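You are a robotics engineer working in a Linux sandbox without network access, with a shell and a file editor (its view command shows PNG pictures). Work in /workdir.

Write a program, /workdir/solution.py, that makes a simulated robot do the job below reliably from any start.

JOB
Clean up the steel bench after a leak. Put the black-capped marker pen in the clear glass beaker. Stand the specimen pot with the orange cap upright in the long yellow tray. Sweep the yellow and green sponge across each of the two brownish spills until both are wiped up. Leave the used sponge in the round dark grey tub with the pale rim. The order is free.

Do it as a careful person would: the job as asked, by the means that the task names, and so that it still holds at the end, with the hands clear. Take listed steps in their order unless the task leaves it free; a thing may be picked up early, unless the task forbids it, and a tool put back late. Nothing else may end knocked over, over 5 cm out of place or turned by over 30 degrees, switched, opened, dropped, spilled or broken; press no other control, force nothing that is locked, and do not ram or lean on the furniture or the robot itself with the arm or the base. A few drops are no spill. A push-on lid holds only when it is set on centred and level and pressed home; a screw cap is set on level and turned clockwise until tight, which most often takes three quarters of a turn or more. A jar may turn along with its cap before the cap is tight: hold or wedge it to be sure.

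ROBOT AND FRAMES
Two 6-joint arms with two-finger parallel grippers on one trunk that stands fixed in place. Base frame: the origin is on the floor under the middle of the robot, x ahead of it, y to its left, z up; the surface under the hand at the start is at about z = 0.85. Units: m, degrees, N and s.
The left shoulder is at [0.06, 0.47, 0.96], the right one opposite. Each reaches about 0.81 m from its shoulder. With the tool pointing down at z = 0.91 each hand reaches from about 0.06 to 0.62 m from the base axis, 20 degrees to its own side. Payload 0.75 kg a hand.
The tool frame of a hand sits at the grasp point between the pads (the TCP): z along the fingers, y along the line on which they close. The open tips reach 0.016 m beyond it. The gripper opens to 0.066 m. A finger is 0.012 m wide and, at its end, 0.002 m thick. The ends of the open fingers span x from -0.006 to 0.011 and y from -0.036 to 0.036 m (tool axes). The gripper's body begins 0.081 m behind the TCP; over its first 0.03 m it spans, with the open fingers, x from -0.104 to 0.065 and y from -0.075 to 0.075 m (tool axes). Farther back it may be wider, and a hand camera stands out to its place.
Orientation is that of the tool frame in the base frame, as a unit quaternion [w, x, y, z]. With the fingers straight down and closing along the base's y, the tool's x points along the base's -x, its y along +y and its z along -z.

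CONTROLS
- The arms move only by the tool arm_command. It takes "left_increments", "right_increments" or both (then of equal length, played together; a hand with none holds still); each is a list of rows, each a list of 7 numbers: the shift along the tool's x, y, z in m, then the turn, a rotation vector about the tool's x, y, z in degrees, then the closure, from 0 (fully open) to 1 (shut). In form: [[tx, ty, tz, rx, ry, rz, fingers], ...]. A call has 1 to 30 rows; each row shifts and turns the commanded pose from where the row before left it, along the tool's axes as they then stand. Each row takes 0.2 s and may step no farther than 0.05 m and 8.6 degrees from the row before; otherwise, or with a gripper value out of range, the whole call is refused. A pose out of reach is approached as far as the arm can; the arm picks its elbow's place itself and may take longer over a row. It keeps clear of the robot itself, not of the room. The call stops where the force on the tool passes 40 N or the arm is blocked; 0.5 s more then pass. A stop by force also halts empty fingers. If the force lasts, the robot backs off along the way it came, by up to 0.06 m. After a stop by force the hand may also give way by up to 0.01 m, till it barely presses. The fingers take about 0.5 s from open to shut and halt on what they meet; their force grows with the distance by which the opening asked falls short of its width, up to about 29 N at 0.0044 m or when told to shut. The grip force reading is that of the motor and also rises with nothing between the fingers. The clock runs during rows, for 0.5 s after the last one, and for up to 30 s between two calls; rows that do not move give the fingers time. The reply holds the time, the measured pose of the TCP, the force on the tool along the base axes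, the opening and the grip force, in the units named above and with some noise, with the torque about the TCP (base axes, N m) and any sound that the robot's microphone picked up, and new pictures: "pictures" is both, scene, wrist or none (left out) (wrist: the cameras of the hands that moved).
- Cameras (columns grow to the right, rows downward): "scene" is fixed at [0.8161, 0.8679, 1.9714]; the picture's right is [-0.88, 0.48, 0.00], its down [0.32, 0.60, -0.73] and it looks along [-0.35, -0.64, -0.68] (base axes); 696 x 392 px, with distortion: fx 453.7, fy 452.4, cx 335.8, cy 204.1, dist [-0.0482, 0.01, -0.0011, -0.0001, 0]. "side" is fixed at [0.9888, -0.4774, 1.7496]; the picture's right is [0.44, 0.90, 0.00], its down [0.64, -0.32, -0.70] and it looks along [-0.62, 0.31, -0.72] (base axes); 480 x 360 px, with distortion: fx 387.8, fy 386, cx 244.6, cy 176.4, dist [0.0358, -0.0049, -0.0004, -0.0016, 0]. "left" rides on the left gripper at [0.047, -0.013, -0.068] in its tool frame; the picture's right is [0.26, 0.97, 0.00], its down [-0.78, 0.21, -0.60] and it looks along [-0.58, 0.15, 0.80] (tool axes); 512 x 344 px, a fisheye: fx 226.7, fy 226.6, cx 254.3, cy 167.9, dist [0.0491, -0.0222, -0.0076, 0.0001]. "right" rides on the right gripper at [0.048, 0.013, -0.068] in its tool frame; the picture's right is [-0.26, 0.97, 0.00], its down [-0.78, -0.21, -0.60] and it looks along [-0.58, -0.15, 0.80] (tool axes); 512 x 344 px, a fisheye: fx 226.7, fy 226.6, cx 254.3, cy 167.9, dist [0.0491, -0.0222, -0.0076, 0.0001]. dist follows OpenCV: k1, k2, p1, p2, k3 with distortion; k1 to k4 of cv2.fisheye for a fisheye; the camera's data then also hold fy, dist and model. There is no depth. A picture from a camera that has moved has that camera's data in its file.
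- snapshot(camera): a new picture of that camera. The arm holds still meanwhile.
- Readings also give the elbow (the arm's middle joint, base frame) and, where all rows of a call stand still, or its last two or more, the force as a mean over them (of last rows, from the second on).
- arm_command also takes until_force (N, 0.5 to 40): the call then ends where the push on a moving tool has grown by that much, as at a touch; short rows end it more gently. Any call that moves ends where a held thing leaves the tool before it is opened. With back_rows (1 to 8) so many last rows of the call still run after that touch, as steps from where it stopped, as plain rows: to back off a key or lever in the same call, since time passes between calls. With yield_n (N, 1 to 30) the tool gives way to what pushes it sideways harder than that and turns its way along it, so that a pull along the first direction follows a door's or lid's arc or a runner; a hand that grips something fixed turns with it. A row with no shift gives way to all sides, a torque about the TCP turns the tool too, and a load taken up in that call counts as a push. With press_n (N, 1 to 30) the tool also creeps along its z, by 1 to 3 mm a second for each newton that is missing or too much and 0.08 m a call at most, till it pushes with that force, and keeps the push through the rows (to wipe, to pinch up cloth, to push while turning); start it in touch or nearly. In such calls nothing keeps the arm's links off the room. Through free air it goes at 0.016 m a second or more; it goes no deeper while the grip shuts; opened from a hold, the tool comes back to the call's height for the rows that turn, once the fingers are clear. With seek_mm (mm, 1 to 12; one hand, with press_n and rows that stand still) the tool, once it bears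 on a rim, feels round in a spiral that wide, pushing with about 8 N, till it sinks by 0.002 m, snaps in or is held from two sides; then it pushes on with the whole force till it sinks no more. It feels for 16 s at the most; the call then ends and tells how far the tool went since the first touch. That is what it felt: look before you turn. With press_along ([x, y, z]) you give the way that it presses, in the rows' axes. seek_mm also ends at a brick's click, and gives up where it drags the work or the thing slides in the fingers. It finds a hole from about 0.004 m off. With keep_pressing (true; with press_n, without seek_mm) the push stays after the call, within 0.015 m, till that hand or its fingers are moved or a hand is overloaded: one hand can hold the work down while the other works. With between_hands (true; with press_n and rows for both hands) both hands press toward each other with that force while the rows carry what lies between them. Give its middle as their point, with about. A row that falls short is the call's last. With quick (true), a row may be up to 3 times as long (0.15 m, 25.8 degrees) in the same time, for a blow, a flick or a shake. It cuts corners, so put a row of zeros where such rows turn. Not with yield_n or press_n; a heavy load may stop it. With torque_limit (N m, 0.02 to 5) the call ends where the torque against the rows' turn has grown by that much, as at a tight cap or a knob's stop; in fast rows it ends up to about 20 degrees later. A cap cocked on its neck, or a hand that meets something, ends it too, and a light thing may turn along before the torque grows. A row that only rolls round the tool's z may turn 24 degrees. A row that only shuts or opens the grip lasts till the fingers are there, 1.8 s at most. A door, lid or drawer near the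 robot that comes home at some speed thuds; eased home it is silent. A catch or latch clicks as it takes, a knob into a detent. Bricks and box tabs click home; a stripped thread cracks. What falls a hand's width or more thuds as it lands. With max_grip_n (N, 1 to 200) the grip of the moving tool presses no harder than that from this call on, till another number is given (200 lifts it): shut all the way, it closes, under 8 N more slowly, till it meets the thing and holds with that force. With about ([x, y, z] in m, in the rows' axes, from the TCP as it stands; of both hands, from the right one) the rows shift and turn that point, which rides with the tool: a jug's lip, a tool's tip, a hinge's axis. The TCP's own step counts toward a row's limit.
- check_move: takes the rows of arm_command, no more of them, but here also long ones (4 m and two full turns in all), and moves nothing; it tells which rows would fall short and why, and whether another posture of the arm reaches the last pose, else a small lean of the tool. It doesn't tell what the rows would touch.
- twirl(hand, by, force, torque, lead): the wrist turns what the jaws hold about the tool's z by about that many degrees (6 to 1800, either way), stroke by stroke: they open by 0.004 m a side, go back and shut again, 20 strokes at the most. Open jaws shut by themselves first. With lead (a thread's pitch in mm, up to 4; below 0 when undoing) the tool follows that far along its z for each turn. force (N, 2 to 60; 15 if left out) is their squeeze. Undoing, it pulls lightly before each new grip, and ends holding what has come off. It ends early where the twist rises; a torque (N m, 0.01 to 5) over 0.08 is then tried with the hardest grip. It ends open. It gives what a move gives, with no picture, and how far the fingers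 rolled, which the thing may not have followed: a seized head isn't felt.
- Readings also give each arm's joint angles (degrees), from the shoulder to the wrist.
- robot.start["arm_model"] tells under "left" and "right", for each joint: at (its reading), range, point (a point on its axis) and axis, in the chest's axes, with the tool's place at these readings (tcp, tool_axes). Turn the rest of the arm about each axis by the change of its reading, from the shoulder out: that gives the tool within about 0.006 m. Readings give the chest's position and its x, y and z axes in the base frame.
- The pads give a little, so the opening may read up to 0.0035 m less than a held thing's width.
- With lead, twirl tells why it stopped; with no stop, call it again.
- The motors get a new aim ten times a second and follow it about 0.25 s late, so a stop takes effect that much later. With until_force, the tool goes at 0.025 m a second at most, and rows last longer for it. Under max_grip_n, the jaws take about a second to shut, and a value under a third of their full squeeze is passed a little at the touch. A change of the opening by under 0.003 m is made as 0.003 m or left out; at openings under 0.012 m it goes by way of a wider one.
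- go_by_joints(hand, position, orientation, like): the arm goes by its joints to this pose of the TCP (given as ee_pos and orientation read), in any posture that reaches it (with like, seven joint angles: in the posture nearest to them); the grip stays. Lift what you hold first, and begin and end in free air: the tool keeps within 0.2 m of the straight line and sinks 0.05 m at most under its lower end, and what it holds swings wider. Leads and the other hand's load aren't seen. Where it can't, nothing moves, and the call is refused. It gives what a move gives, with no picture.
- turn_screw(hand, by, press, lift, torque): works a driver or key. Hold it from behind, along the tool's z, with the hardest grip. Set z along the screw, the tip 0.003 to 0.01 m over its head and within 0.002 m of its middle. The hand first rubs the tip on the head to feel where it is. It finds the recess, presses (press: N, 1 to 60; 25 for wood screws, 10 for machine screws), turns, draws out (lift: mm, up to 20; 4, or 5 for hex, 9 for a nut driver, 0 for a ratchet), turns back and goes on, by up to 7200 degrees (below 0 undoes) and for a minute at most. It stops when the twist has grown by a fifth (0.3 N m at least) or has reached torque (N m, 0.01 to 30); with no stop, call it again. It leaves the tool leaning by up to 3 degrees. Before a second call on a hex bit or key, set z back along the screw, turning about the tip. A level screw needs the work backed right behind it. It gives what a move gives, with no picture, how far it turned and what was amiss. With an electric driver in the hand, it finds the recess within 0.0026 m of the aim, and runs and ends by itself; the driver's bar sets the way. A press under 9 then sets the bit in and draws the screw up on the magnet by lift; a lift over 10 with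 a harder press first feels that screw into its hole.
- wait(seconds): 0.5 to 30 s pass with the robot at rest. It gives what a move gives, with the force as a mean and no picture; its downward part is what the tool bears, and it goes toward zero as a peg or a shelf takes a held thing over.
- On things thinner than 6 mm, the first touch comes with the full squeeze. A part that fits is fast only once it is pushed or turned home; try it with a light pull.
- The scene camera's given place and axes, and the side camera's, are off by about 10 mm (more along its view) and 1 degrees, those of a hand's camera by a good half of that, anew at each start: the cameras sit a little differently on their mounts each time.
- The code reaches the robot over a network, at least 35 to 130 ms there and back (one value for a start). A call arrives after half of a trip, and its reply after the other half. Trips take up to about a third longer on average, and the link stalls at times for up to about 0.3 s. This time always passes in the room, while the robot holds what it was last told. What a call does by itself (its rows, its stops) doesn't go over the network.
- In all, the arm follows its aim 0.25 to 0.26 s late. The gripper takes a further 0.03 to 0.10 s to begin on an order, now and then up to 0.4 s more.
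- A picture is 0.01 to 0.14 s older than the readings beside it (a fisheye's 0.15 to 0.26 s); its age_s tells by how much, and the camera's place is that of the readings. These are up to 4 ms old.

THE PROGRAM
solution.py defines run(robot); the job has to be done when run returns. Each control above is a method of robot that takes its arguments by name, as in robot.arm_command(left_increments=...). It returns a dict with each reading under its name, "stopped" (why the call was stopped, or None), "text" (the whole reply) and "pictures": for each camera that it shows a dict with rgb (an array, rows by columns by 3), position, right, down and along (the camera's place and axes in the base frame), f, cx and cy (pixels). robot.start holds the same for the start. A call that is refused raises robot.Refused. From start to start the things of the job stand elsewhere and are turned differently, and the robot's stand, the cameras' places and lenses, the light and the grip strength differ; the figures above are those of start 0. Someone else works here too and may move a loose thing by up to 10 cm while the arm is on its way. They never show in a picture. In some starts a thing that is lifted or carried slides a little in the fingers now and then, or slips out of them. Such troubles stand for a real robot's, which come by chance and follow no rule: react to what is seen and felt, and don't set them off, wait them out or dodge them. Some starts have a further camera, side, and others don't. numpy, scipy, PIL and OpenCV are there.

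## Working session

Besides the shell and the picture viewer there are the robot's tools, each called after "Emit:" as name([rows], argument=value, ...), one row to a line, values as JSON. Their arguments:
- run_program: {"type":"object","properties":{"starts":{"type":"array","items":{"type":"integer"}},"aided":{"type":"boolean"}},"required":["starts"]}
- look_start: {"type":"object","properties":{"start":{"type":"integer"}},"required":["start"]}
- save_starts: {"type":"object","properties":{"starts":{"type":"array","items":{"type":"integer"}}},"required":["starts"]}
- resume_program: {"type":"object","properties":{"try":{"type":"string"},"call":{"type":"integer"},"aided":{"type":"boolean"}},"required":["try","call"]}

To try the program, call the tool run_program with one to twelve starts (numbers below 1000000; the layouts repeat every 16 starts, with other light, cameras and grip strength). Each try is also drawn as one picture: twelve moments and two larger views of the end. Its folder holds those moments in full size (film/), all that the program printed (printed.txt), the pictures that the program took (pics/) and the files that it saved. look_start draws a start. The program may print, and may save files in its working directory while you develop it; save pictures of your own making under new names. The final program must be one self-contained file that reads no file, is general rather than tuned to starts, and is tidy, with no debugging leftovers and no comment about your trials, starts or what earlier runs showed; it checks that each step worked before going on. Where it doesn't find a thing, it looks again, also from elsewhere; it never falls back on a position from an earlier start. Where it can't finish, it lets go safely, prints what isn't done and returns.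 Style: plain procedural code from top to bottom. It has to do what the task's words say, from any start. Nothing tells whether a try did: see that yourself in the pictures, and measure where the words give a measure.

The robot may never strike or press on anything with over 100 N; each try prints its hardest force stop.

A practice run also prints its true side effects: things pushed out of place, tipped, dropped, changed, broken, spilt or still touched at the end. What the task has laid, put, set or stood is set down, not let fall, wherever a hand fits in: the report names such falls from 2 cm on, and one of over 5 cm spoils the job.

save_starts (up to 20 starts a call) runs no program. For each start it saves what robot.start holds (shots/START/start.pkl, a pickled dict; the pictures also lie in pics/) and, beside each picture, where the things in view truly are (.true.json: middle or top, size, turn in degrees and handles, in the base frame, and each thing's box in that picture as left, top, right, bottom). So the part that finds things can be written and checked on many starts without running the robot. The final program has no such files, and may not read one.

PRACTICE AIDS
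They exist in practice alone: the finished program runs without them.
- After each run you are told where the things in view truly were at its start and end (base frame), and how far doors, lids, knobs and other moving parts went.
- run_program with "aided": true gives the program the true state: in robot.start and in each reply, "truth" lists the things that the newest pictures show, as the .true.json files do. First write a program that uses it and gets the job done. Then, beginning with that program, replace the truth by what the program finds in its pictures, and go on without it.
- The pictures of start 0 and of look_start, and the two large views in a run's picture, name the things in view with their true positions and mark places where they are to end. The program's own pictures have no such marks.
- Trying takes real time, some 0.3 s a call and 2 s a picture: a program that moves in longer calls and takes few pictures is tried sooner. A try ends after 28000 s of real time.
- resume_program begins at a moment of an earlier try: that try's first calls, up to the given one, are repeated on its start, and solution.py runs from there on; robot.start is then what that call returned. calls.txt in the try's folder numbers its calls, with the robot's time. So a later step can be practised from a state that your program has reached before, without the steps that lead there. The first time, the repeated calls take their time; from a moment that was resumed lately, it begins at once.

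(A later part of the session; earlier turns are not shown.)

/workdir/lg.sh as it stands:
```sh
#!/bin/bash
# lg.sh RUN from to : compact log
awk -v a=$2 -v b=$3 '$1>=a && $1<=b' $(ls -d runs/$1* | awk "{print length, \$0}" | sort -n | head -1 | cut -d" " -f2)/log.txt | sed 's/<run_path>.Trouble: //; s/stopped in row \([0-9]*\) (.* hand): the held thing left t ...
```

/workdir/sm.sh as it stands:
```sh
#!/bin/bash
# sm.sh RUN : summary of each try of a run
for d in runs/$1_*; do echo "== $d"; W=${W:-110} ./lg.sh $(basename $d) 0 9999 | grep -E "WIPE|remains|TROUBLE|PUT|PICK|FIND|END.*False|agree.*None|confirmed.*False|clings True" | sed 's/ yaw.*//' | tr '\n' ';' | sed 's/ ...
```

Emit:
run_program(starts=[16,17,19,20,21,23])

```text
start 16: the program ran to its end; ended at 510 s after 399 calls; force stops 0; side effects: none; picture: runs/028_start16/film.png
truly, at the start (base frame, m): marker pen middle [0.412, 0.147, 0.859], turned 177.0 degrees; lab beaker middle [0.447, 0.298, 0.897], turned 23.0 degrees; specimen pot middle [0.305, -0.13, 0.884], turned 90.0 degrees; drip tray top [0.296, 0.364, 0.854], turned -81.0 degrees; sponge middle [0.322, 0.069, 0.866]; waste tub middle [0.393, -0.514, 0.92], turned -9.0 degrees; pot cap middle [0.305, -0.13, 0.915], turned 90.0 degrees; yellow drip tray middle [0.296, 0.366, 0.871], turned -81.0 degrees; pot cap middle [0.57, 0.63, 0.915], turned -85.0 degrees; specimen pot middle [0.57, 0.63, 0.884], turned -85.0 degrees; white tube rack middle [0.585, 0.36, 0.875], turned -90.0 degrees; tube cap middle [0.567, 0.188, 0.948], turned -110.0 degrees; petri dish lid middle [0.585, -0.035, 0.861], turned -65.0 degrees; tube cap middle [0.603, 0.224, 0.948], turned -88.0 degrees; petri dish lid middle [0.59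, -0.15, 0.861], turned -90.0 degrees
truly, at the end (base frame, m): marker pen middle [0.456, 0.312, 0.921], turned -120.0 degrees; lab beaker middle [0.447, 0.299, 0.897], turned 23.0 degrees; specimen pot middle [0.299, 0.358, 0.888], turned 43.0 degrees; drip tray top [0.296, 0.364, 0.854], turned -81.0 degrees; sponge middle [0.389, -0.509, 0.87]; waste tub middle [0.393, -0.514, 0.92], turned -9.0 degrees; pot cap middle [0.299, 0.358, 0.919], turned 43.0 degrees; yellow drip tray middle [0.296, 0.366, 0.871], turned -81.0 degrees; wire loop middle [0.582, -0.472, 0.96], turned 90.0 degrees; wire loop middle [0.582, -0.428, 0.96], turned 90.0 degrees; pot cap middle [0.57, 0.63, 0.915], turned -85.0 degrees; loop stand middle [0.575, -0.45, 0.872], turned -90.0 degrees; white tube rack middle [0.585, 0.36, 0.875], turned -90.0 degrees; specimen pot middle [0.57, 0.63, 0.884], turned -85.0 degrees; incubator switch middle [0.65, -0.7, 1.111], turned to 0.0 degrees (shut 0.0, open 90.0); tube cap middle [0.603, 0.224, 0.948], turned -88.0 degrees
truly, parts that move: turntable disc turns from 0 (shut) to 360 (open) degrees: 0 at the start, 0 to 0 on the way, 0 at the end; incubator switch turns from 0 (shut) to 90 (open) degrees: 0 at the start, 0 to 0 on the way, 0 at the end; block heater switch turns from 0 (shut) to 90 (open) degrees: 0 at the start, 0 to 0 on the way, 0 at the end; steriliser switch turns from 0 (shut) to 90 (open) degrees: 0 at the start, 0 to 0 on the way, 0 at the end; incubator door turns from 0 (shut) to 110 (open) degrees: 0 at the start, 0 to 0 on the way, 0 at the end
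Trouble: the pen met the rim of the beaker
Trouble: the sponge slipped out of the fingers

start 17: the program ran to its end; ended at 478 s after 375 calls; force stops 0; side effects: none; picture: runs/028_start17/film.png
truly, at the start (base frame, m): marker pen middle [0.489, 0.152, 0.859], turned -51.0 degrees; lab beaker middle [0.542, 0.328, 0.897], turned 5.0 degrees; specimen pot middle [0.355, -0.08, 0.884], turned 90.0 degrees; drip tray top [0.424, 0.465, 0.854], turned 25.0 degrees; sponge middle [0.38, 0.169, 0.866]; waste tub middle [0.44, -0.464, 0.92], turned 62.0 degrees; pot cap middle [0.355, -0.08, 0.915], turned 90.0 degrees; wire loop middle [0.631, -0.422, 0.96], turned 90.0 degrees; wire loop middle [0.631, -0.378, 0.96], turned 90.0 degrees; tube cap middle [0.617, 0.202, 0.948], turned -99.0 degrees; tube cap middle [0.617, 0.238, 0.948], turned -110.0 degrees; loop stand middle [0.625, -0.4, 0.872], turned -90.0 degrees; incubator switch middle [0.7, -0.65, 1.111], turned to 0.0 degrees (shut 0.0, open 90.0)
truly, at the end (base frame, m): marker pen middle [0.556, 0.339, 0.921], turned -157.0 degrees; lab beaker middle [0.542, 0.328, 0.897], turned 5.0 degrees; specimen pot middle [0.441, 0.477, 0.888], turned -148.0 degrees; drip tray top [0.424, 0.465, 0.854], turned 25.0 degrees; sponge middle [0.434, -0.473, 0.87]; waste tub middle [0.44, -0.464, 0.92], turned 62.0 degrees; pot cap middle [0.441, 0.477, 0.919], turned -148.0 degrees; yellow drip tray middle [0.423, 0.464, 0.871], turned 25.0 degrees; wire loop middle [0.631, -0.422, 0.96], turned 90.0 degrees; wire loop middle [0.631, -0.378, 0.96], turned 90.0 degrees; white tube rack middle [0.635, 0.41, 0.875], turned -90.0 degrees; loop stand middle [0.625, -0.4, 0.872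], turned -90.0 degrees; tube cap middle [0.617, 0.238, 0.948], turned -110.0 degrees; incubator switch middle [0.7, -0.65, 1.111], turned to 0.0 degrees (shut 0.0, open 90.0); pot cap middle [0.62, 0.68, 0.915], turned -85.0 degrees; tube cap middle [0.653, 0.274, 0.948], turned -88.0 degrees
truly, parts that move: incubator switch turns from 0 (shut) to 90 (open) degrees: 0 at the start, 0 to 0 on the way, 0 at the end; turntable disc turns from 0 (shut) to 360 (open) degrees: 0 at the start, 0 to 0 on the way, 0 at the end; top bench unit drawer slides from 0 (shut) to 475 (open) mm: 0 at the start, 0 to 0 on the way, 0 at the end; steriliser switch turns from 0 (shut) to 90 (open) degrees: 0 at the start, 0 to 0 on the way, 0 at the end; incubator door turns from 0 (shut) to 110 (open) degrees: 0 at the start, 0 to 0 on the way, 0 at the end

start 19: the program ran to its end; ended at 474 s after 355 calls; force stops 0; side effects: none; picture: runs/028_start19/film.png
truly, at the start (base frame, m): marker pen middle [0.431, 0.082, 0.859], turned 92.0 degrees; lab beaker middle [0.374, 0.286, 0.897], turned -47.0 degrees; specimen pot middle [0.255, -0.08, 0.884], turned 90.0 degrees; drip tray top [0.329, 0.488, 0.854], turned 95.0 degrees; sponge middle [0.327, 0.156, 0.866]; waste tub middle [0.325, -0.476, 0.92], turned 172.0 degrees; tube cap middle [0.517, 0.202, 0.948], turned -99.0 degrees; wire loop middle [0.531, -0.422, 0.96], turned 90.0 degrees; tube cap middle [0.517, 0.238, 0.948], turned -110.0 degrees; wire loop middle [0.531, -0.378, 0.96], turned 90.0 degrees; tube cap middle [0.553, 0.166, 0.948], turned -66.0 degrees; tube cap middle [0.553, 0.238, 0.948], turned -77.0 degrees; sample tube middle [0.517, 0.202, 0.903], turned -99.0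 degrees; tube cap middle [0.553, 0.274, 0.948], turned -88.0 degrees; incubator switch middle [0.6, -0.65, 1.111], turned to 0.0 degrees (shut 0.0, open 90.0); sample tube middle [0.517, 0.238, 0.903], turned -110.0 degrees
truly, at the end (base frame, m): marker pen middle [0.369, 0.271, 0.92], turned 60.0 degrees; lab beaker middle [0.374, 0.286, 0.897], turned -47.0 degrees; specimen pot middle [0.33, 0.498, 0.888], turned -31.0 degrees; drip tray top [0.329, 0.488, 0.854], turned 95.0 degrees; sponge middle [0.32, -0.482, 0.87]; waste tub middle [0.325, -0.476, 0.92], turned 172.0 degrees; pot cap middle [0.33, 0.498, 0.919], turned -31.0 degrees; yellow drip tray middle [0.329, 0.487, 0.871], turned 95.0 degrees; wire loop middle [0.531, -0.422, 0.96], turned 90.0 degrees; wire loop middle [0.531, -0.378, 0.96], turned 90.0 degrees; incubator switch middle [0.6, -0.65, 1.111], turned to 0.0 degrees (shut 0.0, open 90.0); loop stand middle [0.525, -0.4, 0.872], turned -90.0 degrees; white tube rack middle [0.535, 0.41, 0.875], turned -90.0 degrees; tube cap middle [0.553, 0.274, 0.948], turned -88.0 degrees; tube cap middle [0.517, 0.238, 0.948], turned -110.0 degrees; pot cap middle [0.52, 0.68, 0.915], turned -85.0 degrees
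truly, parts that move: incubator switch turns from 0 (shut) to 90 (open) degrees: 0 at the start, 0 to 0 on the way, 0 at the end; turntable disc turns from 0 (shut) to 360 (open) degrees: 0 at the start, 0 to 0 on the way, 0 at the end; top bench unit drawer slides from 0 (shut) to 475 (open) mm: 0 at the start, 0 to 0 on the way, 0 at the end; steriliser switch turns from 0 (shut) to 90 (open) degrees: 0 at the start, 0 to 0 on the way, 0 at the end; incubator door turns from 0 (shut) to 110 (open) degrees: 0 at the start, 0 to 0 on the way, 0 at the end

start 20: the program ran to its end; ended at 526 s after 426 calls; force stops 0; side effects: none; picture: runs/028_start20/film.png
truly, at the start (base frame, m): marker pen middle [0.574, 0.113, 0.859], turned -39.0 degrees; lab beaker middle [0.555, 0.263, 0.897], turned 62.0 degrees; specimen pot middle [0.405, -0.13, 0.884], turned 90.0 degrees; drip tray top [0.455, 0.293, 0.854], turned 87.0 degrees; sponge middle [0.425, 0.084, 0.866]; waste tub middle [0.488, -0.411, 0.92], turned 79.0 degrees; pot cap middle [0.405, -0.13, 0.915], turned 90.0 degrees; yellow drip tray middle [0.455, 0.292, 0.871], turned 87.0 degrees
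truly, at the end (base frame, m): marker pen middle [0.561, 0.248, 0.921], turned 105.0 degrees; lab beaker middle [0.556, 0.261, 0.897], turned 62.0 degrees; specimen pot middle [0.457, 0.287, 0.888], turned 97.0 degrees; drip tray top [0.455, 0.293, 0.854], turned 87.0 degrees; sponge middle [0.468, -0.397, 0.87]; waste tub middle [0.482, -0.402, 0.92], turned 75.0 degrees; pot cap middle [0.457, 0.287, 0.919], turned 97.0 degrees; yellow drip tray middle [0.455, 0.292, 0.871], turned 87.0 degrees; wire loop middle [0.682, -0.472, 0.96], turned 90.0 degrees; wire loop middle [0.682, -0.428, 0.96], turned 90.0 degrees; pot cap middle [0.67, 0.63, 0.915], turned -85.0 degrees; loop stand middle [0.675, -0.45, 0.872], turned -90.0 degrees
truly, parts that move: turntable disc turns from 0 (shut) to 360 (open) degrees: 0 at the start, 0 to 0 on the way, 0 at the end; top bench unit drawer slides from 0 (shut) to 475 (open) mm: 0 at the start, 0 to 0 on the way, 0 at the end; second bench unit drawer slides from 0 (shut) to 475 (open) mm: 0 at the start, 0 to 0 on the way, 0 at the end; steriliser switch turns from 0 (shut) to 90 (open) degrees: 0 at the start, 0 to 0 on the way, 0 at the end; block heater switch turns from 0 (shut) to 90 (open) degrees: 0 at the start, 0 to 0 on the way, 0 at the end; incubator switch turns from 0 (shut) to 90 (open) degrees: 0 at the start, 0 to 0 on the way, 0 at the end

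start 21: the program ran to its end; ended at 407 s after 287 calls; force stops 0; side effects: none; picture: runs/028_start21/film.png
truly, at the start (base frame, m): marker pen middle [0.442, 0.175, 0.859], turned 114.0 degrees; lab beaker middle [0.42, 0.335, 0.897], turned -84.0 degrees; specimen pot middle [0.255, -0.08, 0.884], turned 90.0 degrees; drip tray top [0.297, 0.407, 0.854], turned 95.0 degrees; sponge middle [0.304, 0.155, 0.866]; waste tub middle [0.335, -0.471, 0.92], turned -58.0 degrees; wire loop middle [0.531, -0.422, 0.96], turned 90.0 degrees; wire loop middle [0.531, -0.378, 0.96], turned 90.0 degrees; pot cap middle [0.255, -0.08, 0.915], turned 90.0 degrees; tube cap middle [0.517, 0.202, 0.948], turned -99.0 degrees; incubator switch middle [0.6, -0.65, 1.111], turned to 0.0 degrees (shut 0.0, open 90.0); tube cap middle [0.517, 0.238, 0.948], turned -110.0 degrees; loop stand middle [0.525, -0.4, 0.872], turned -90.0 degrees; tube cap middle [0.553, 0.166, 0.948], turned -66.0 degrees; sample tube middle [0.517, 0.202, 0.903], turned -99.0 degrees; tube cap middle [0.553, 0.238, 0.948], turned -77.0 degrees
truly, at the end (base frame, m): marker pen middle [0.442, 0.175, 0.859], turned 114.0 degrees; lab beaker middle [0.42, 0.335, 0.897], turned -84.0 degrees; specimen pot middle [0.298, 0.424, 0.888], turned 74.0 degrees; drip tray top [0.297, 0.407, 0.854], turned 95.0 degrees; sponge middle [0.333, -0.475, 0.87]; waste tub middle [0.335, -0.471, 0.92], turned -58.0 degrees; pot cap middle [0.298, 0.424, 0.919], turned 74.0 degrees; yellow drip tray middle [0.297, 0.405, 0.871], turned 95.0 degrees; wire loop middle [0.531, -0.422, 0.96], turned 90.0 degrees; wire loop middle [0.531, -0.378, 0.96], turned 90.0 degrees; incubator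 switch middle [0.6, -0.65, 1.111], turned to 0.0 degrees (shut 0.0, open 90.0); loop stand middle [0.525, -0.4, 0.872], turned -90.0 degrees; white tube rack middle [0.535, 0.41, 0.875], turned -90.0 degrees; tube cap middle [0.517, 0.238, 0.948], turned -110.0 degrees; tube cap middle [0.553, 0.274, 0.948], turned -88.0 degrees; tube cap middle [0.553, 0.238, 0.948], turned -77.0 degrees
truly, parts that move: incubator switch turns from 0 (shut) to 90 (open) degrees: 0 at the start, 0 to 0 on the way, 0 at the end; turntable disc turns from 0 (shut) to 360 (open) degrees: 0 at the start, 0 to 0 on the way, 0 at the end; steriliser switch turns from 0 (shut) to 90 (open) degrees: 0 at the start, 0 to 0 on the way, 0 at the end; incubator door turns from 0 (shut) to 110 (open) degrees: 0 at the start, 0 to 0 on the way, 0 at the end
Trouble: no way to take the pen
Trouble: no way to take the pen
Trouble: no way to take the pen
Trouble: no way to take the pen
Trouble: no way to take the pen
Trouble: no way to take the pen
Trouble: no way to take the pen
Trouble: no way to take the pen
Trouble: no way to take the pen
Trouble: no way to take the pen
Trouble: no way to take the pen
Trouble: no way to take the pen
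Not done: putting the pen in the beaker

start 23: the program ran to its end; ended at 540 s after 437 calls; force stops 0; side effects: none; picture: runs/028_start23/film.png
truly, at the start (base frame, m): marker pen middle [0.511, 0.071, 0.859], turned -70.0 degrees; lab beaker middle [0.518, 0.272, 0.897], turned -121.0 degrees; specimen pot middle [0.355, -0.18, 0.884], turned 90.0 degrees; drip tray top [0.362, 0.316, 0.854], turned 68.0 degrees; sponge middle [0.396, 0.077, 0.866]; waste tub middle [0.43, -0.472, 0.92], turned 83.0 degrees; pot cap middle [0.355, -0.18, 0.915], turned 90.0 degrees; yellow drip tray middle [0.361, 0.315, 0.871], turned 68.0 degrees; pot cap middle [0.62, 0.58, 0.915], turned -85.0 degrees; specimen pot middle [0.62, 0.58, 0.884], turned -85.0 degrees
truly, at the end (base frame, m): marker pen middle [0.514, 0.255, 0.921], turned 79.0 degrees; lab beaker middle [0.519, 0.271, 0.897], turned -121.0 degrees; specimen pot middle [0.36, 0.315, 0.888], turned 39.0 degrees; drip tray top [0.362, 0.316, 0.854], turned 68.0 degrees; sponge middle [0.421, -0.47, 0.87]; waste tub middle [0.43, -0.472, 0.92], turned 84.0 degrees; pot cap middle [0.36, 0.315, 0.919], turned 39.0 degrees; yellow drip tray middle [0.362, 0.315, 0.871], turned 68.0 degrees; wire loop middle [0.631, -0.478, 0.96], turned 90.0 degrees; wire loop middle [0.631, -0.522, 0.96], turned 90.0 degrees; pot cap middle [0.62, 0.58, 0.915], turned -85.0 degrees; specimen pot middle [0.62, 0.58, 0.884], turned -85.0 degrees; loop stand middle [0.625, -0.5, 0.872], turned -90.0 degrees; blue cloth middle [0.443, 0.762, 0.851], its own corners [[0.572, 0.643, 0.851], [0.564, 0.882, 0.852], [0.322, 0.876, 0.851], [0.33, 0.637, 0.851]], 100% lying open; turntable disc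 middle [0.64, -0.34, 0.877], turned to 0.0 degrees (shut 0.0, open 360.0); white tube rack middle [0.635, 0.31, 0.875], turned -90.0 degrees
truly, parts that move: turntable disc turns from 0 (shut) to 360 (open) degrees: 0 at the start, 0 to 0 on the way, 0 at the end; outfeed button slides from 0 (shut) to 3 (open) mm: -0 at the start, -0 to -0 on the way, -0 at the end; top bench unit drawer slides from 0 (shut) to 475 (open) mm: 0 at the start, 0 to 0 on the way, 0 at the end; steriliser switch turns from 0 (shut) to 90 (open) degrees: 0 at the start, 0 to 0 on the way, 0 at the end; incubator switch turns from 0 (shut) to 90 (open) degrees: 0 at the start, 0 to 0 on the way, 0 at the end
```

```bash
cd /workdir && ls && ./sm.sh 028 && wc -l src/*.py
```

```text
build.sh
collect.py
cy.sh
debug.py
dump.py
ed.py
ev.py
ev2.py
exp.py
expbase.py
fin.py
fing.pkl
fing.py
geo.py
kin.py
lg.sh
lib.py
mont.py
mt.py
pc.py
pics
pv.py
r1.py
r2.py
r3.py
r4.py
runs
shots
sm.sh
solution.py
src
start0
t1.py
t10.py
t11.py
t12.py
t13.py
t14.py
t15.py
t16.py
t17.py
t18.py
t19.py
t2.py
t20.py
t21.py
t22.py
t23.py
t24.py
t3.py
t4.py
t5.py
t6.py
t7.py
t8.py
t8b.py
t9.py
top.py
truepose.py
v
== runs/028_start16
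 32.4 PICK left pot [0.300,-0.133,0.914];113.8 PICK left pen [0.412,0.135,0.859];168.9 TROUBLE the pen met the rim of the beaker;210.9 PICK right sponge [0.319,0.060,0.882];243.8 TROUBLE the sponge slipped out of the fingers;247.7 FIND sponge;267.8 PICK right sponge [0.331,0.059,0.882];303.5 WIPE right [0.393,-0.057] 4284 (p43);362.5 remains 0 (p48);362.5 WIPE right [0.426,-0.218] 4880;455.3 remains 0 (p53);
 510.4 END park_hands True cpu 0 real 1712
== runs/028_start17
 36.3 PICK left pot [0.357,-0.086,0.914];112.3 PICK left pen [0.492,0.154,0.859];143.2 PUT left 1 [0.407,0.33,0.859];160.7 PICK left pen [0.410,0.329,0.859];219.6 PICK left sponge [0.382,0.168,0.882];250.9 WIPE left [0.447,0.000] 4904 (p33);312.8 remains 0 (p38);312.8 PUT left 40 [0.377,0.03,0.882];327.6 PICK right sponge [0.379,0.028,0.882];359.0 WIPE right [0.476,-0.175] 5408 (p46);437.9 remains 0 (p48);
 478.1 END park_hands True cpu 0 real 1683
== runs/028_start19
 36.2 PICK left pot [0.253,-0.082,0.914];119.7 PICK left sponge [0.320,0.157,0.882];152.7 WIPE left [0.344,0.001] 4412 (p23);199.2 remains 0 (p25);199.2 PUT left 40 [0.273,-0,0.882];220.6 PICK right sponge [0.273,-0.000,0.882];254.7 WIPE right [0.373,-0.164] 5020 (p33);323.1 remains 0 (p37);350.7 PICK left pen [0.431,0.078,0.859];388.4 PUT left 1 [0.363,0.09,0.859];403.4 PICK left pen [0.363,0.091,0.859];
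 473.6 END park_hands True cpu 0 real 1627
== runs/028_start20
 33.9 PICK left pot [0.399,-0.125,0.914];110.4 PICK left pen [0.576,0.115,0.859];146.9 PUT left 1 [0.539,0.48,0.859];162.3 PICK left pen [0.540,0.477,0.859];217.6 PICK left sponge [0.425,0.080,0.882];254.3 PUT left 1 [0.419,0.03,0.882];269.2 PICK right sponge [0.419,0.029,0.882];307.8 WIPE right [0.497,-0.048] 3596 (p42);368.5 remains 0 (p47);368.5 WIPE right [0.524,-0.208] 5428;483.1 remains 0 (p52);
 525.9 END park_hands True cpu 0 real 1857
== runs/028_start21
 35.6 PICK left pot [0.266,-0.079,0.914];115.3 TROUBLE no way to take the pen;122.1 TROUBLE no way to take the pen;122.1 TROUBLE no way to take the pen;122.1 TROUBLE no way to take the pen;122.1 TROUBLE no way to take the pen;122.1 TROUBLE no way to take the pen;122.1 END put_pen_in_beaker False cpu 17 real 270;122.1 PICK left sponge [0.310,0.156,0.882];165.4 WIPE left [0.357,0.002] 4608 (p23);227.0 remains 0 (p28);227.0 PUT left 40 [0.286,-0,0.882];243.8 PICK right sponge [0.286,-0.002,0.882];278.8 WIPE right [0.386,-0.167] 4924 (p37);351.1 remains 0 (p41);383.1 TROUBLE no way to take the pen;383.1 TROUBLE no way to take the pen;383.1 TROUBLE no way to take the pen;383.1 TROUBLE no way to take the pen;383.1 TROUBLE no way to take the pen;383.1 TROUBLE no way to take the pen;383.1 END put_pen_in_beaker False cpu 20 real 1650;
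 407.1 END park_hands True cpu 0 real 1671
== runs/028_start23
 33.5 PICK right pot [0.353,-0.187,0.914];76.2 PUT right 1 [0.373,-0.12,0.914];89.6 PICK left pot [0.373,-0.117,0.914];153.7 PICK left pen [0.513,0.069,0.859];220.7 PICK left sponge [0.395,0.066,0.882];253.5 PUT left 1 [0.373,-0,0.882];265.4 PICK right sponge [0.374,-0.001,0.882];299.0 WIPE right [0.449,-0.108] 4340 (p40);349.7 remains 0 (p42);349.7 WIPE right [0.489,-0.254] 4576;490.4 remains 0 (p45);
 540.0 END park_hands True cpu 0 real 1848
   24 src/10_head.py
   90 src/20_geometry.py
  112 src/30_motion.py
   96 src/40_plan.py
  206 src/50_camera.py
  275 src/60_find.py
  101 src/70_track.py
   34 src/75_spill.py
  458 src/80_act.py
  316 src/90_job.py
 1712 total
```

```bash
cd /workdir && cat src/10_head.py src/20_geometry.py src/30_motion.py src/40_plan.py
```

```text
"""Clean up the bench: pen into the beaker, pot into the tray, wipe the spills, sponge into the tub."""
import cv2
import numpy as np
from scipy.optimize import least_squares
from scipy.spatial.transform import Rotation

BENCH = 0.85
UP = np.array([0.0, 0.0, 1.0])
HANDS = ('left', 'right')

# The arms. Joints: waist, shoulder, elbow, forearm roll, wrist pitch, wrist roll.
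SHOULDER = {'left': np.array([0.06, 0.47, 0.96]), 'right': np.array([0.06, -0.47, 0.96])}
UPPER_ARM, FOREARM, WRIST_TO_TCP, ELBOW_OFFSET = 0.3059, 0.300, 0.1997, 11.31
JOINT_LOW = np.array([-110.0, -70.0, 40.0, -170.0, 14.0, -168.0])
JOINT_HIGH = np.array([110.0, 66.0, 150.0, 170.0, 126.0, 168.0])
OPEN = 0.066
TIP = 0.016

rig = {}     # the robot, its last reply and what is known about each arm
world = {}   # the things, as last seen


class Trouble(Exception):
    """A step didn't go as it should."""
# ---------------------------------------------------------------- geometry

def turn(axis, degrees):
    """Rotation matrix about the x, y or z axis (0, 1 or 2)."""
    c, s = np.cos(np.radians(degrees)), np.sin(np.radians(degrees))
    i, j = (axis + 1) % 3, (axis + 2) % 3
    m = np.eye(3)
    m[i, i], m[i, j], m[j, i], m[j, j] = c, -s, s, c
    return m


def wrap(degrees, period=360):
    return (degrees + period / 2) % period - period / 2


def bearing(vector):
    return np.degrees(np.arctan2(vector[1], vector[0]))


def along(degrees):
    """Level unit vector with this bearing."""
    return turn(2, degrees)[:, 0]


def tool_axes(heading, lean):
    """Fingers closing level, across the heading, and leaning that way from straight down."""
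    return turn(2, heading) @ turn(1, 180 - lean)


def heading_and_lean(axes):
    heading = bearing(axes[:, 1]) - 90
    return wrap(heading), np.degrees(np.arctan2(axes[:, 2] @ along(heading), -axes[2, 2]))


def arm_pose(hand, q):
    """Place and axes of the TCP at these joint angles, then the elbow's and the wrist's places."""
    axes = turn(2, q[0]) @ turn(1, q[1])
    elbow = SHOULDER[hand] + UPPER_ARM * (axes @ turn(1, ELBOW_OFFSET))[:, 2]
    axes = axes @ turn(1, q[2])
    wrist = elbow + FOREARM * axes[:, 2]
    axes = axes @ turn(2, q[3]) @ turn(1, q[4]) @ turn(2, q[5])
    return wrist + WRIST_TO_TCP * axes[:, 2], axes, elbow, wrist


def arm_joints(hand, place, axes):
    """Joint angles for a pose of the TCP; a straight arm where it is too far."""
    d = place - WRIST_TO_TCP * axes[:, 2] - SHOULDER[hand]
    cosine = np.clip((d @ d - UPPER_ARM ** 2 - FOREARM ** 2) / (2 * UPPER_ARM * FOREARM), -1, 1)
    bend = np.arccos(cosine)
    rise = np.arctan2(np.hypot(d[0], d[1]), d[2]) - np.arctan2(FOREARM * np.sin(bend), UPPER_ARM + FOREARM * cosine)
    q = [bearing(d), np.degrees(rise) - ELBOW_OFFSET, np.degrees(bend) + ELBOW_OFFSET]
    w = (turn(2, q[0]) @ turn(1, q[1] + q[2])).T @ axes
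    return np.array(q + [bearing(w[:, 2]), np.degrees(np.arccos(np.clip(w[2, 2], -1, 1))), bearing([-w[2, 0], w[2, 1]])])


def joint_room(q):
    """Degrees left to the nearest end of the range that is used."""
    return min((q - JOINT_LOW).min(), (JOINT_HIGH - q).min())


def straight(start, end):
    """Poses on the straight way from one pose to another, without the first."""
    twist = Rotation.from_matrix(start[1].T @ end[1]).as_rotvec()
    count = int(max(np.linalg.norm(end[0] - start[0]) / 0.02, np.degrees(np.linalg.norm(twist)) / 5)) + 1
    return [(start[0] + t * (end[0] - start[0]), start[1] @ Rotation.from_rotvec(t * twist).as_matrix())
            for t in np.linspace(0, 1, count + 1)[1:]]


def to_polar(hand, pose):
    """A pose as reach, bearing, height, heading from that bearing, and lean."""
    d = pose[0] - SHOULDER[hand]
    heading, lean = heading_and_lean(pose[1])
    return np.array([np.hypot(d[0], d[1]), bearing(d), pose[0][2], wrap(heading - bearing(d)), lean])


def from_polar(hand, polar):
    place = SHOULDER[hand] + polar[0] * along(polar[1])
    place[2] = polar[2]
    return place, tool_axes(polar[1] + polar[3], polar[4])


def swing(hand, corners):
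    """Poses on the way round the shoulder through these polar corners, without the first."""
    poses = []
    for a, b in zip(corners, corners[1:]):
        d = b - a
        count = int(max(np.hypot(d[0], d[2]) / 0.025, abs(d[1]) * max(a[0], b[0]) / 1.5,
                        np.hypot(d[1] + d[3], d[4]) / 6)) + 1
        poses += [from_polar(hand, a + t * d) for t in np.linspace(0, 1, count + 1)[1:]]
    return poses
# ---------------------------------------------------------------- moving the arms

def tcp(hand):
    w, x, y, z = rig['reply'][hand + '_orientation']
    return np.array(rig['reply'][hand + '_ee_pos']), Rotation.from_quat([x, y, z, w]).as_matrix()


def opening(hand):
    return rig['reply'][hand + '_gripper_width']


def lag_range(hand, q):
    """How far each joint's command leads it (degrees) when it turns backward and forward against its friction."""
    place, _, _, wrist = arm_pose(hand, q)
    reach = np.linalg.norm(((place + wrist) / 2 - SHOULDER[hand])[:2])
    return np.array([-0.15, -4.5 * reach, -0.8, -0.2, -0.7, -0.1]), np.array([0.15, 0.3, 0.1, 0.2, -0.3, 0.1])


def follow(hand, poses, pressing=False):
    """Run through the poses with the joints' friction allowed for. Returns why the arm stopped early, or None.

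    What the arm falls short by is made up in the next move, unless it is pressing on something.
    """
    arm = rig[hand]
    while poses:
        q, lag, rows = arm_joints(hand, *tcp(hand)), arm['lag'], []
        sent = arm_pose(hand, q + lag)[:2]
        while poses and len(rows) <= 22:
            goal, poses = arm_joints(hand, *poses[0]), poses[1:]
            q, lag = goal, np.clip(lag + 10 * (goal - q), *lag_range(hand, goal))
            place, axes = arm_pose(hand, q + lag)[:2]
            shift = place - sent[0]
            twist = Rotation.from_matrix(sent[1].T @ axes).as_rotvec()
            parts = int(max(np.linalg.norm(shift) / 0.045, np.degrees(np.linalg.norm(twist)) / 8)) + 1
            for k in range(parts):
                now = sent[1] @ Rotation.from_rotvec(twist * k / parts).as_matrix()
                rows.append([*(now.T @ shift / parts).tolist(), *np.degrees(twist / parts).tolist(), arm['closure']])
            sent = place, axes
        stopped = command(hand, rows)
        if stopped:
            return stopped
        reached = arm_joints(hand, *tcp(hand))
        arm['lag'] = q + lag - reached if pressing else np.clip(q + lag - reached, *lag_range(hand, reached))
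    return None


def command(hand, rows, **options):
    try:
        rig['reply'] = rig['robot'].arm_command(**{hand + '_increments': rows}, pictures='none', **options)
    except rig['robot'].Refused as refusal:
        return 'refused: %s' % refusal
    if rig['reply']['stopped']:
        rig[hand]['lag'] = np.clip(0.0, *lag_range(hand, arm_joints(hand, *tcp(hand))))
    return rig['reply']['stopped']


def grips(hand):
    """Whether the fingers still feel what the hand took."""
    low, high = GRIP[rig[hand]['held']['form']]['reads']
    return low < opening(hand) < high and rig['reply'][hand + '_grasp_force'] > 2.5


def move(hand, poses, pressing=False):
    """Follow the poses to their end. A stop for a load that turns out to be still in the fingers is passed over."""
    for _ in range(8):
        stopped = follow(hand, poses, pressing)
        if rig[hand]['held'] and not grips(hand):
            raise Trouble('the %s slipped out of the fingers' % rig[hand]['held']['name'])
        if not stopped:
            return
        if 'left the tool' not in stopped:
            break
        place, axes = tcp(hand)
        poses = poses[np.argmin([np.linalg.norm(p - place) + 0.1 * np.linalg.norm(a - axes) for p, a in poses]):]
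    raise Trouble(stopped)


def move_through(hand, corners):
    poses = [tcp(hand)]
    for corner in corners:
        poses += straight(poses[-1], corner)
    move(hand, poses[1:])


def reach(hand, pose, within=0.002):
    """Go straight to a pose and correct until the reading is that near to it."""
    for _ in range(4):
        move_through(hand, [pose])
        if np.linalg.norm(tcp(hand)[0] - pose[0]) < within:
            return


def shifted(pose, up=0.0, back=0.0):
    return pose[0] + up * UP - back * pose[1][:, 2], pose[1]


def lower(hand, pose):
    """Sink toward a pose in short steps. Tells whether something bore the hand on the way."""
    start = tcp(hand)[0]
    for goal in np.linspace(start, pose[0], int(np.linalg.norm(pose[0] - start) / 0.003) + 2)[1:]:
        move(hand, [(goal, pose[1])], pressing=True)
        if tcp(hand)[0][2] - goal[2] > 0.0035:
            return True
    return False


def set_fingers(hand, width, force=200):
    """Open or shut the fingers to a width, pressing no harder than the force."""
    closure = rig[hand]['closure'] = float(1 - width / OPEN)
    for _ in range(3):
        if not command(hand, [[0.0] * 6 + [closure]] * 3, max_grip_n=force):
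            return
# ---------------------------------------------------------------- planning round the things on the bench

def grid(xs, ys, zs):
    return np.array([[x, y, z] for x in xs for y in ys for z in zs], float)


def finger_points(width, side):
    """Corners of one finger in tool axes: a wedge that thickens and widens toward the hand."""
    sections = ((TIP, -0.0023, 0.0075, 0.001, 0.003), (-0.004, -0.0093, 0.0117, 0.003, 0.011),
                (-0.026, -0.017, 0.0165, 0.005, 0.02), (-0.04, -0.022, 0.024, 0.006, 0.026),
                (-0.065, -0.031, 0.024, 0.008, 0.034))
    points = np.vstack([grid([x0, x1], [inner, outer], [z]) for z, x0, x1, inner, outer in sections])
    points[:, 1] = side * (points[:, 1] + width / 2)
    return points


BODY_POINTS = np.vstack([
    grid([-0.028, 0.0, 0.028], np.linspace(-0.075, 0.075, 7), [-0.081, -0.111]),    # rail
    grid([-0.104, -0.08, -0.055], [-0.023, 0.0, 0.023], [-0.081, -0.125]),          # bracket
    grid([0.035, 0.063], [-0.026, 0.0, 0.026], [-0.064, -0.1]),                     # camera
    grid([-0.035, 0.035], [-0.035, 0.0, 0.035], [-0.14, -0.17, -0.2, -0.23])])      # wrist


def block(centre, top, radius=0.0, half=(0.0, 0.0), yaw=0.0):
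    """An upright obstacle whose footprint is a rectangle grown by a radius."""
    return {'centre': np.array(centre[:2], float), 'top': top, 'radius': radius, 'half': np.array(half), 'yaw': yaw}


def footprint_gap(points, obstacle):
    d = np.abs((points[..., :2] - obstacle['centre']) @ turn(2, obstacle['yaw'])[:2, :2]) - obstacle['half']
    return np.linalg.norm(np.maximum(d, 0), axis=-1) + np.minimum(d.max(-1), 0) - obstacle['radius']


def clearance(hand, poses, obstacles, width=OPEN, load=None):
    """Least distance of the hand, its forearm and its load from the obstacles; negative if a pose is out of reach."""
    shape = np.vstack([finger_points(width, -1), finger_points(width, 1), BODY_POINTS] + ([] if load is None else [load]))
    points, low, before = [], [], None
    for place, axes in poses:
        q = arm_joints(hand, place, axes)
        if joint_room(q) < 0 or (before is not None and np.abs(q - before).max() > 40):
            return -1.0
        before = q
        _, _, elbow, wrist = arm_pose(hand, q)
        forearm = wrist + np.linspace(0, 1, 8)[:, None] * (elbow - wrist) - 0.045 * UP
        points += [place + shape @ axes.T, forearm]
        low += [place + BODY_POINTS @ axes.T, forearm]
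    points = np.vstack(points)
    least = np.vstack(low)[:, 2].min() - BENCH
    for obstacle in obstacles + [block(SHOULDER[h], 1.0, 0.075) for h in HANDS]:
        side, above = footprint_gap(points, obstacle), points[:, 2] - obstacle['top']
        least = min(least, (np.hypot(np.maximum(side, 0), np.maximum(above, 0))
                            + np.minimum(np.maximum(side, above), 0)).min())
    return least


def within_reach(hand, polar):
    """The polar pose, drawn in or pushed out until the arm holds it with ease."""
    for change in sorted(np.arange(-0.3, 0.2, 0.02), key=abs):
        trial = polar + [change, 0, 0, 0, 0]
        if trial[0] > 0.15 and joint_room(arm_joints(hand, *from_polar(hand, trial))) > 5:
            return trial
    return polar


def route(hand, start, goal, blocks, width=OPEN, load=None):
    """The lowest way between two poses that keeps well clear, else the clearest one, and its clearance."""
    a, b = to_polar(hand, start), to_polar(hand, goal)
    blocks = blocks + [block([0, 0], BENCH - 0.01, 2.0)]
    wanted = max(min([0.035] + [clearance(hand, [p], blocks, width, load) - 0.002 for p in (start, goal)]), 0.01)
    options = [[a, b]]
    for height in (0.94, 0.98, 1.02, 1.06, 1.1, 1.14):
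        over = [within_reach(hand, np.array([p[0], p[1], max(p[2], height), p[3], p[4]])) for p in (a, b)]
        options.append([a, *over, b])
        for distance in (0.42, 0.32):
            inner = [within_reach(hand, np.array([distance, *p[1:]])) for p in over]
            upright = [within_reach(hand, np.array([distance, *p[1:4], 0.0])) for p in over]
            options += [[a, over[0], *inner, over[1], b], [a, over[0], *upright, over[1], b]]
    best = [], -1.0
    for corners in options:
        poses = swing(hand, corners)
        room = clearance(hand, poses[1:] or poses, blocks, width, load)
        if room >= wanted:
            return poses, room
        if room > best[1]:
            best = poses, room
    return best


def strain(hand, poses, blocks, width=OPEN, load=None):
    """What it costs to work at these poses: for little room, a joint near its end and a nearly straight arm."""
    joints = np.array([arm_joints(hand, *pose) for pose in poses])
    spare = joint_room(joints)
    room = clearance(hand, poses, blocks, width, load) if spare > 2 else -1.0
    if room < 0.004:
        return np.inf
    return (max(0.036 - room, 0) / 0.01) ** 2 + (max(14 - spare, 0) / 7) ** 2 + (max(62 - joints[:, 2].min(), 0) / 10) ** 2
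```

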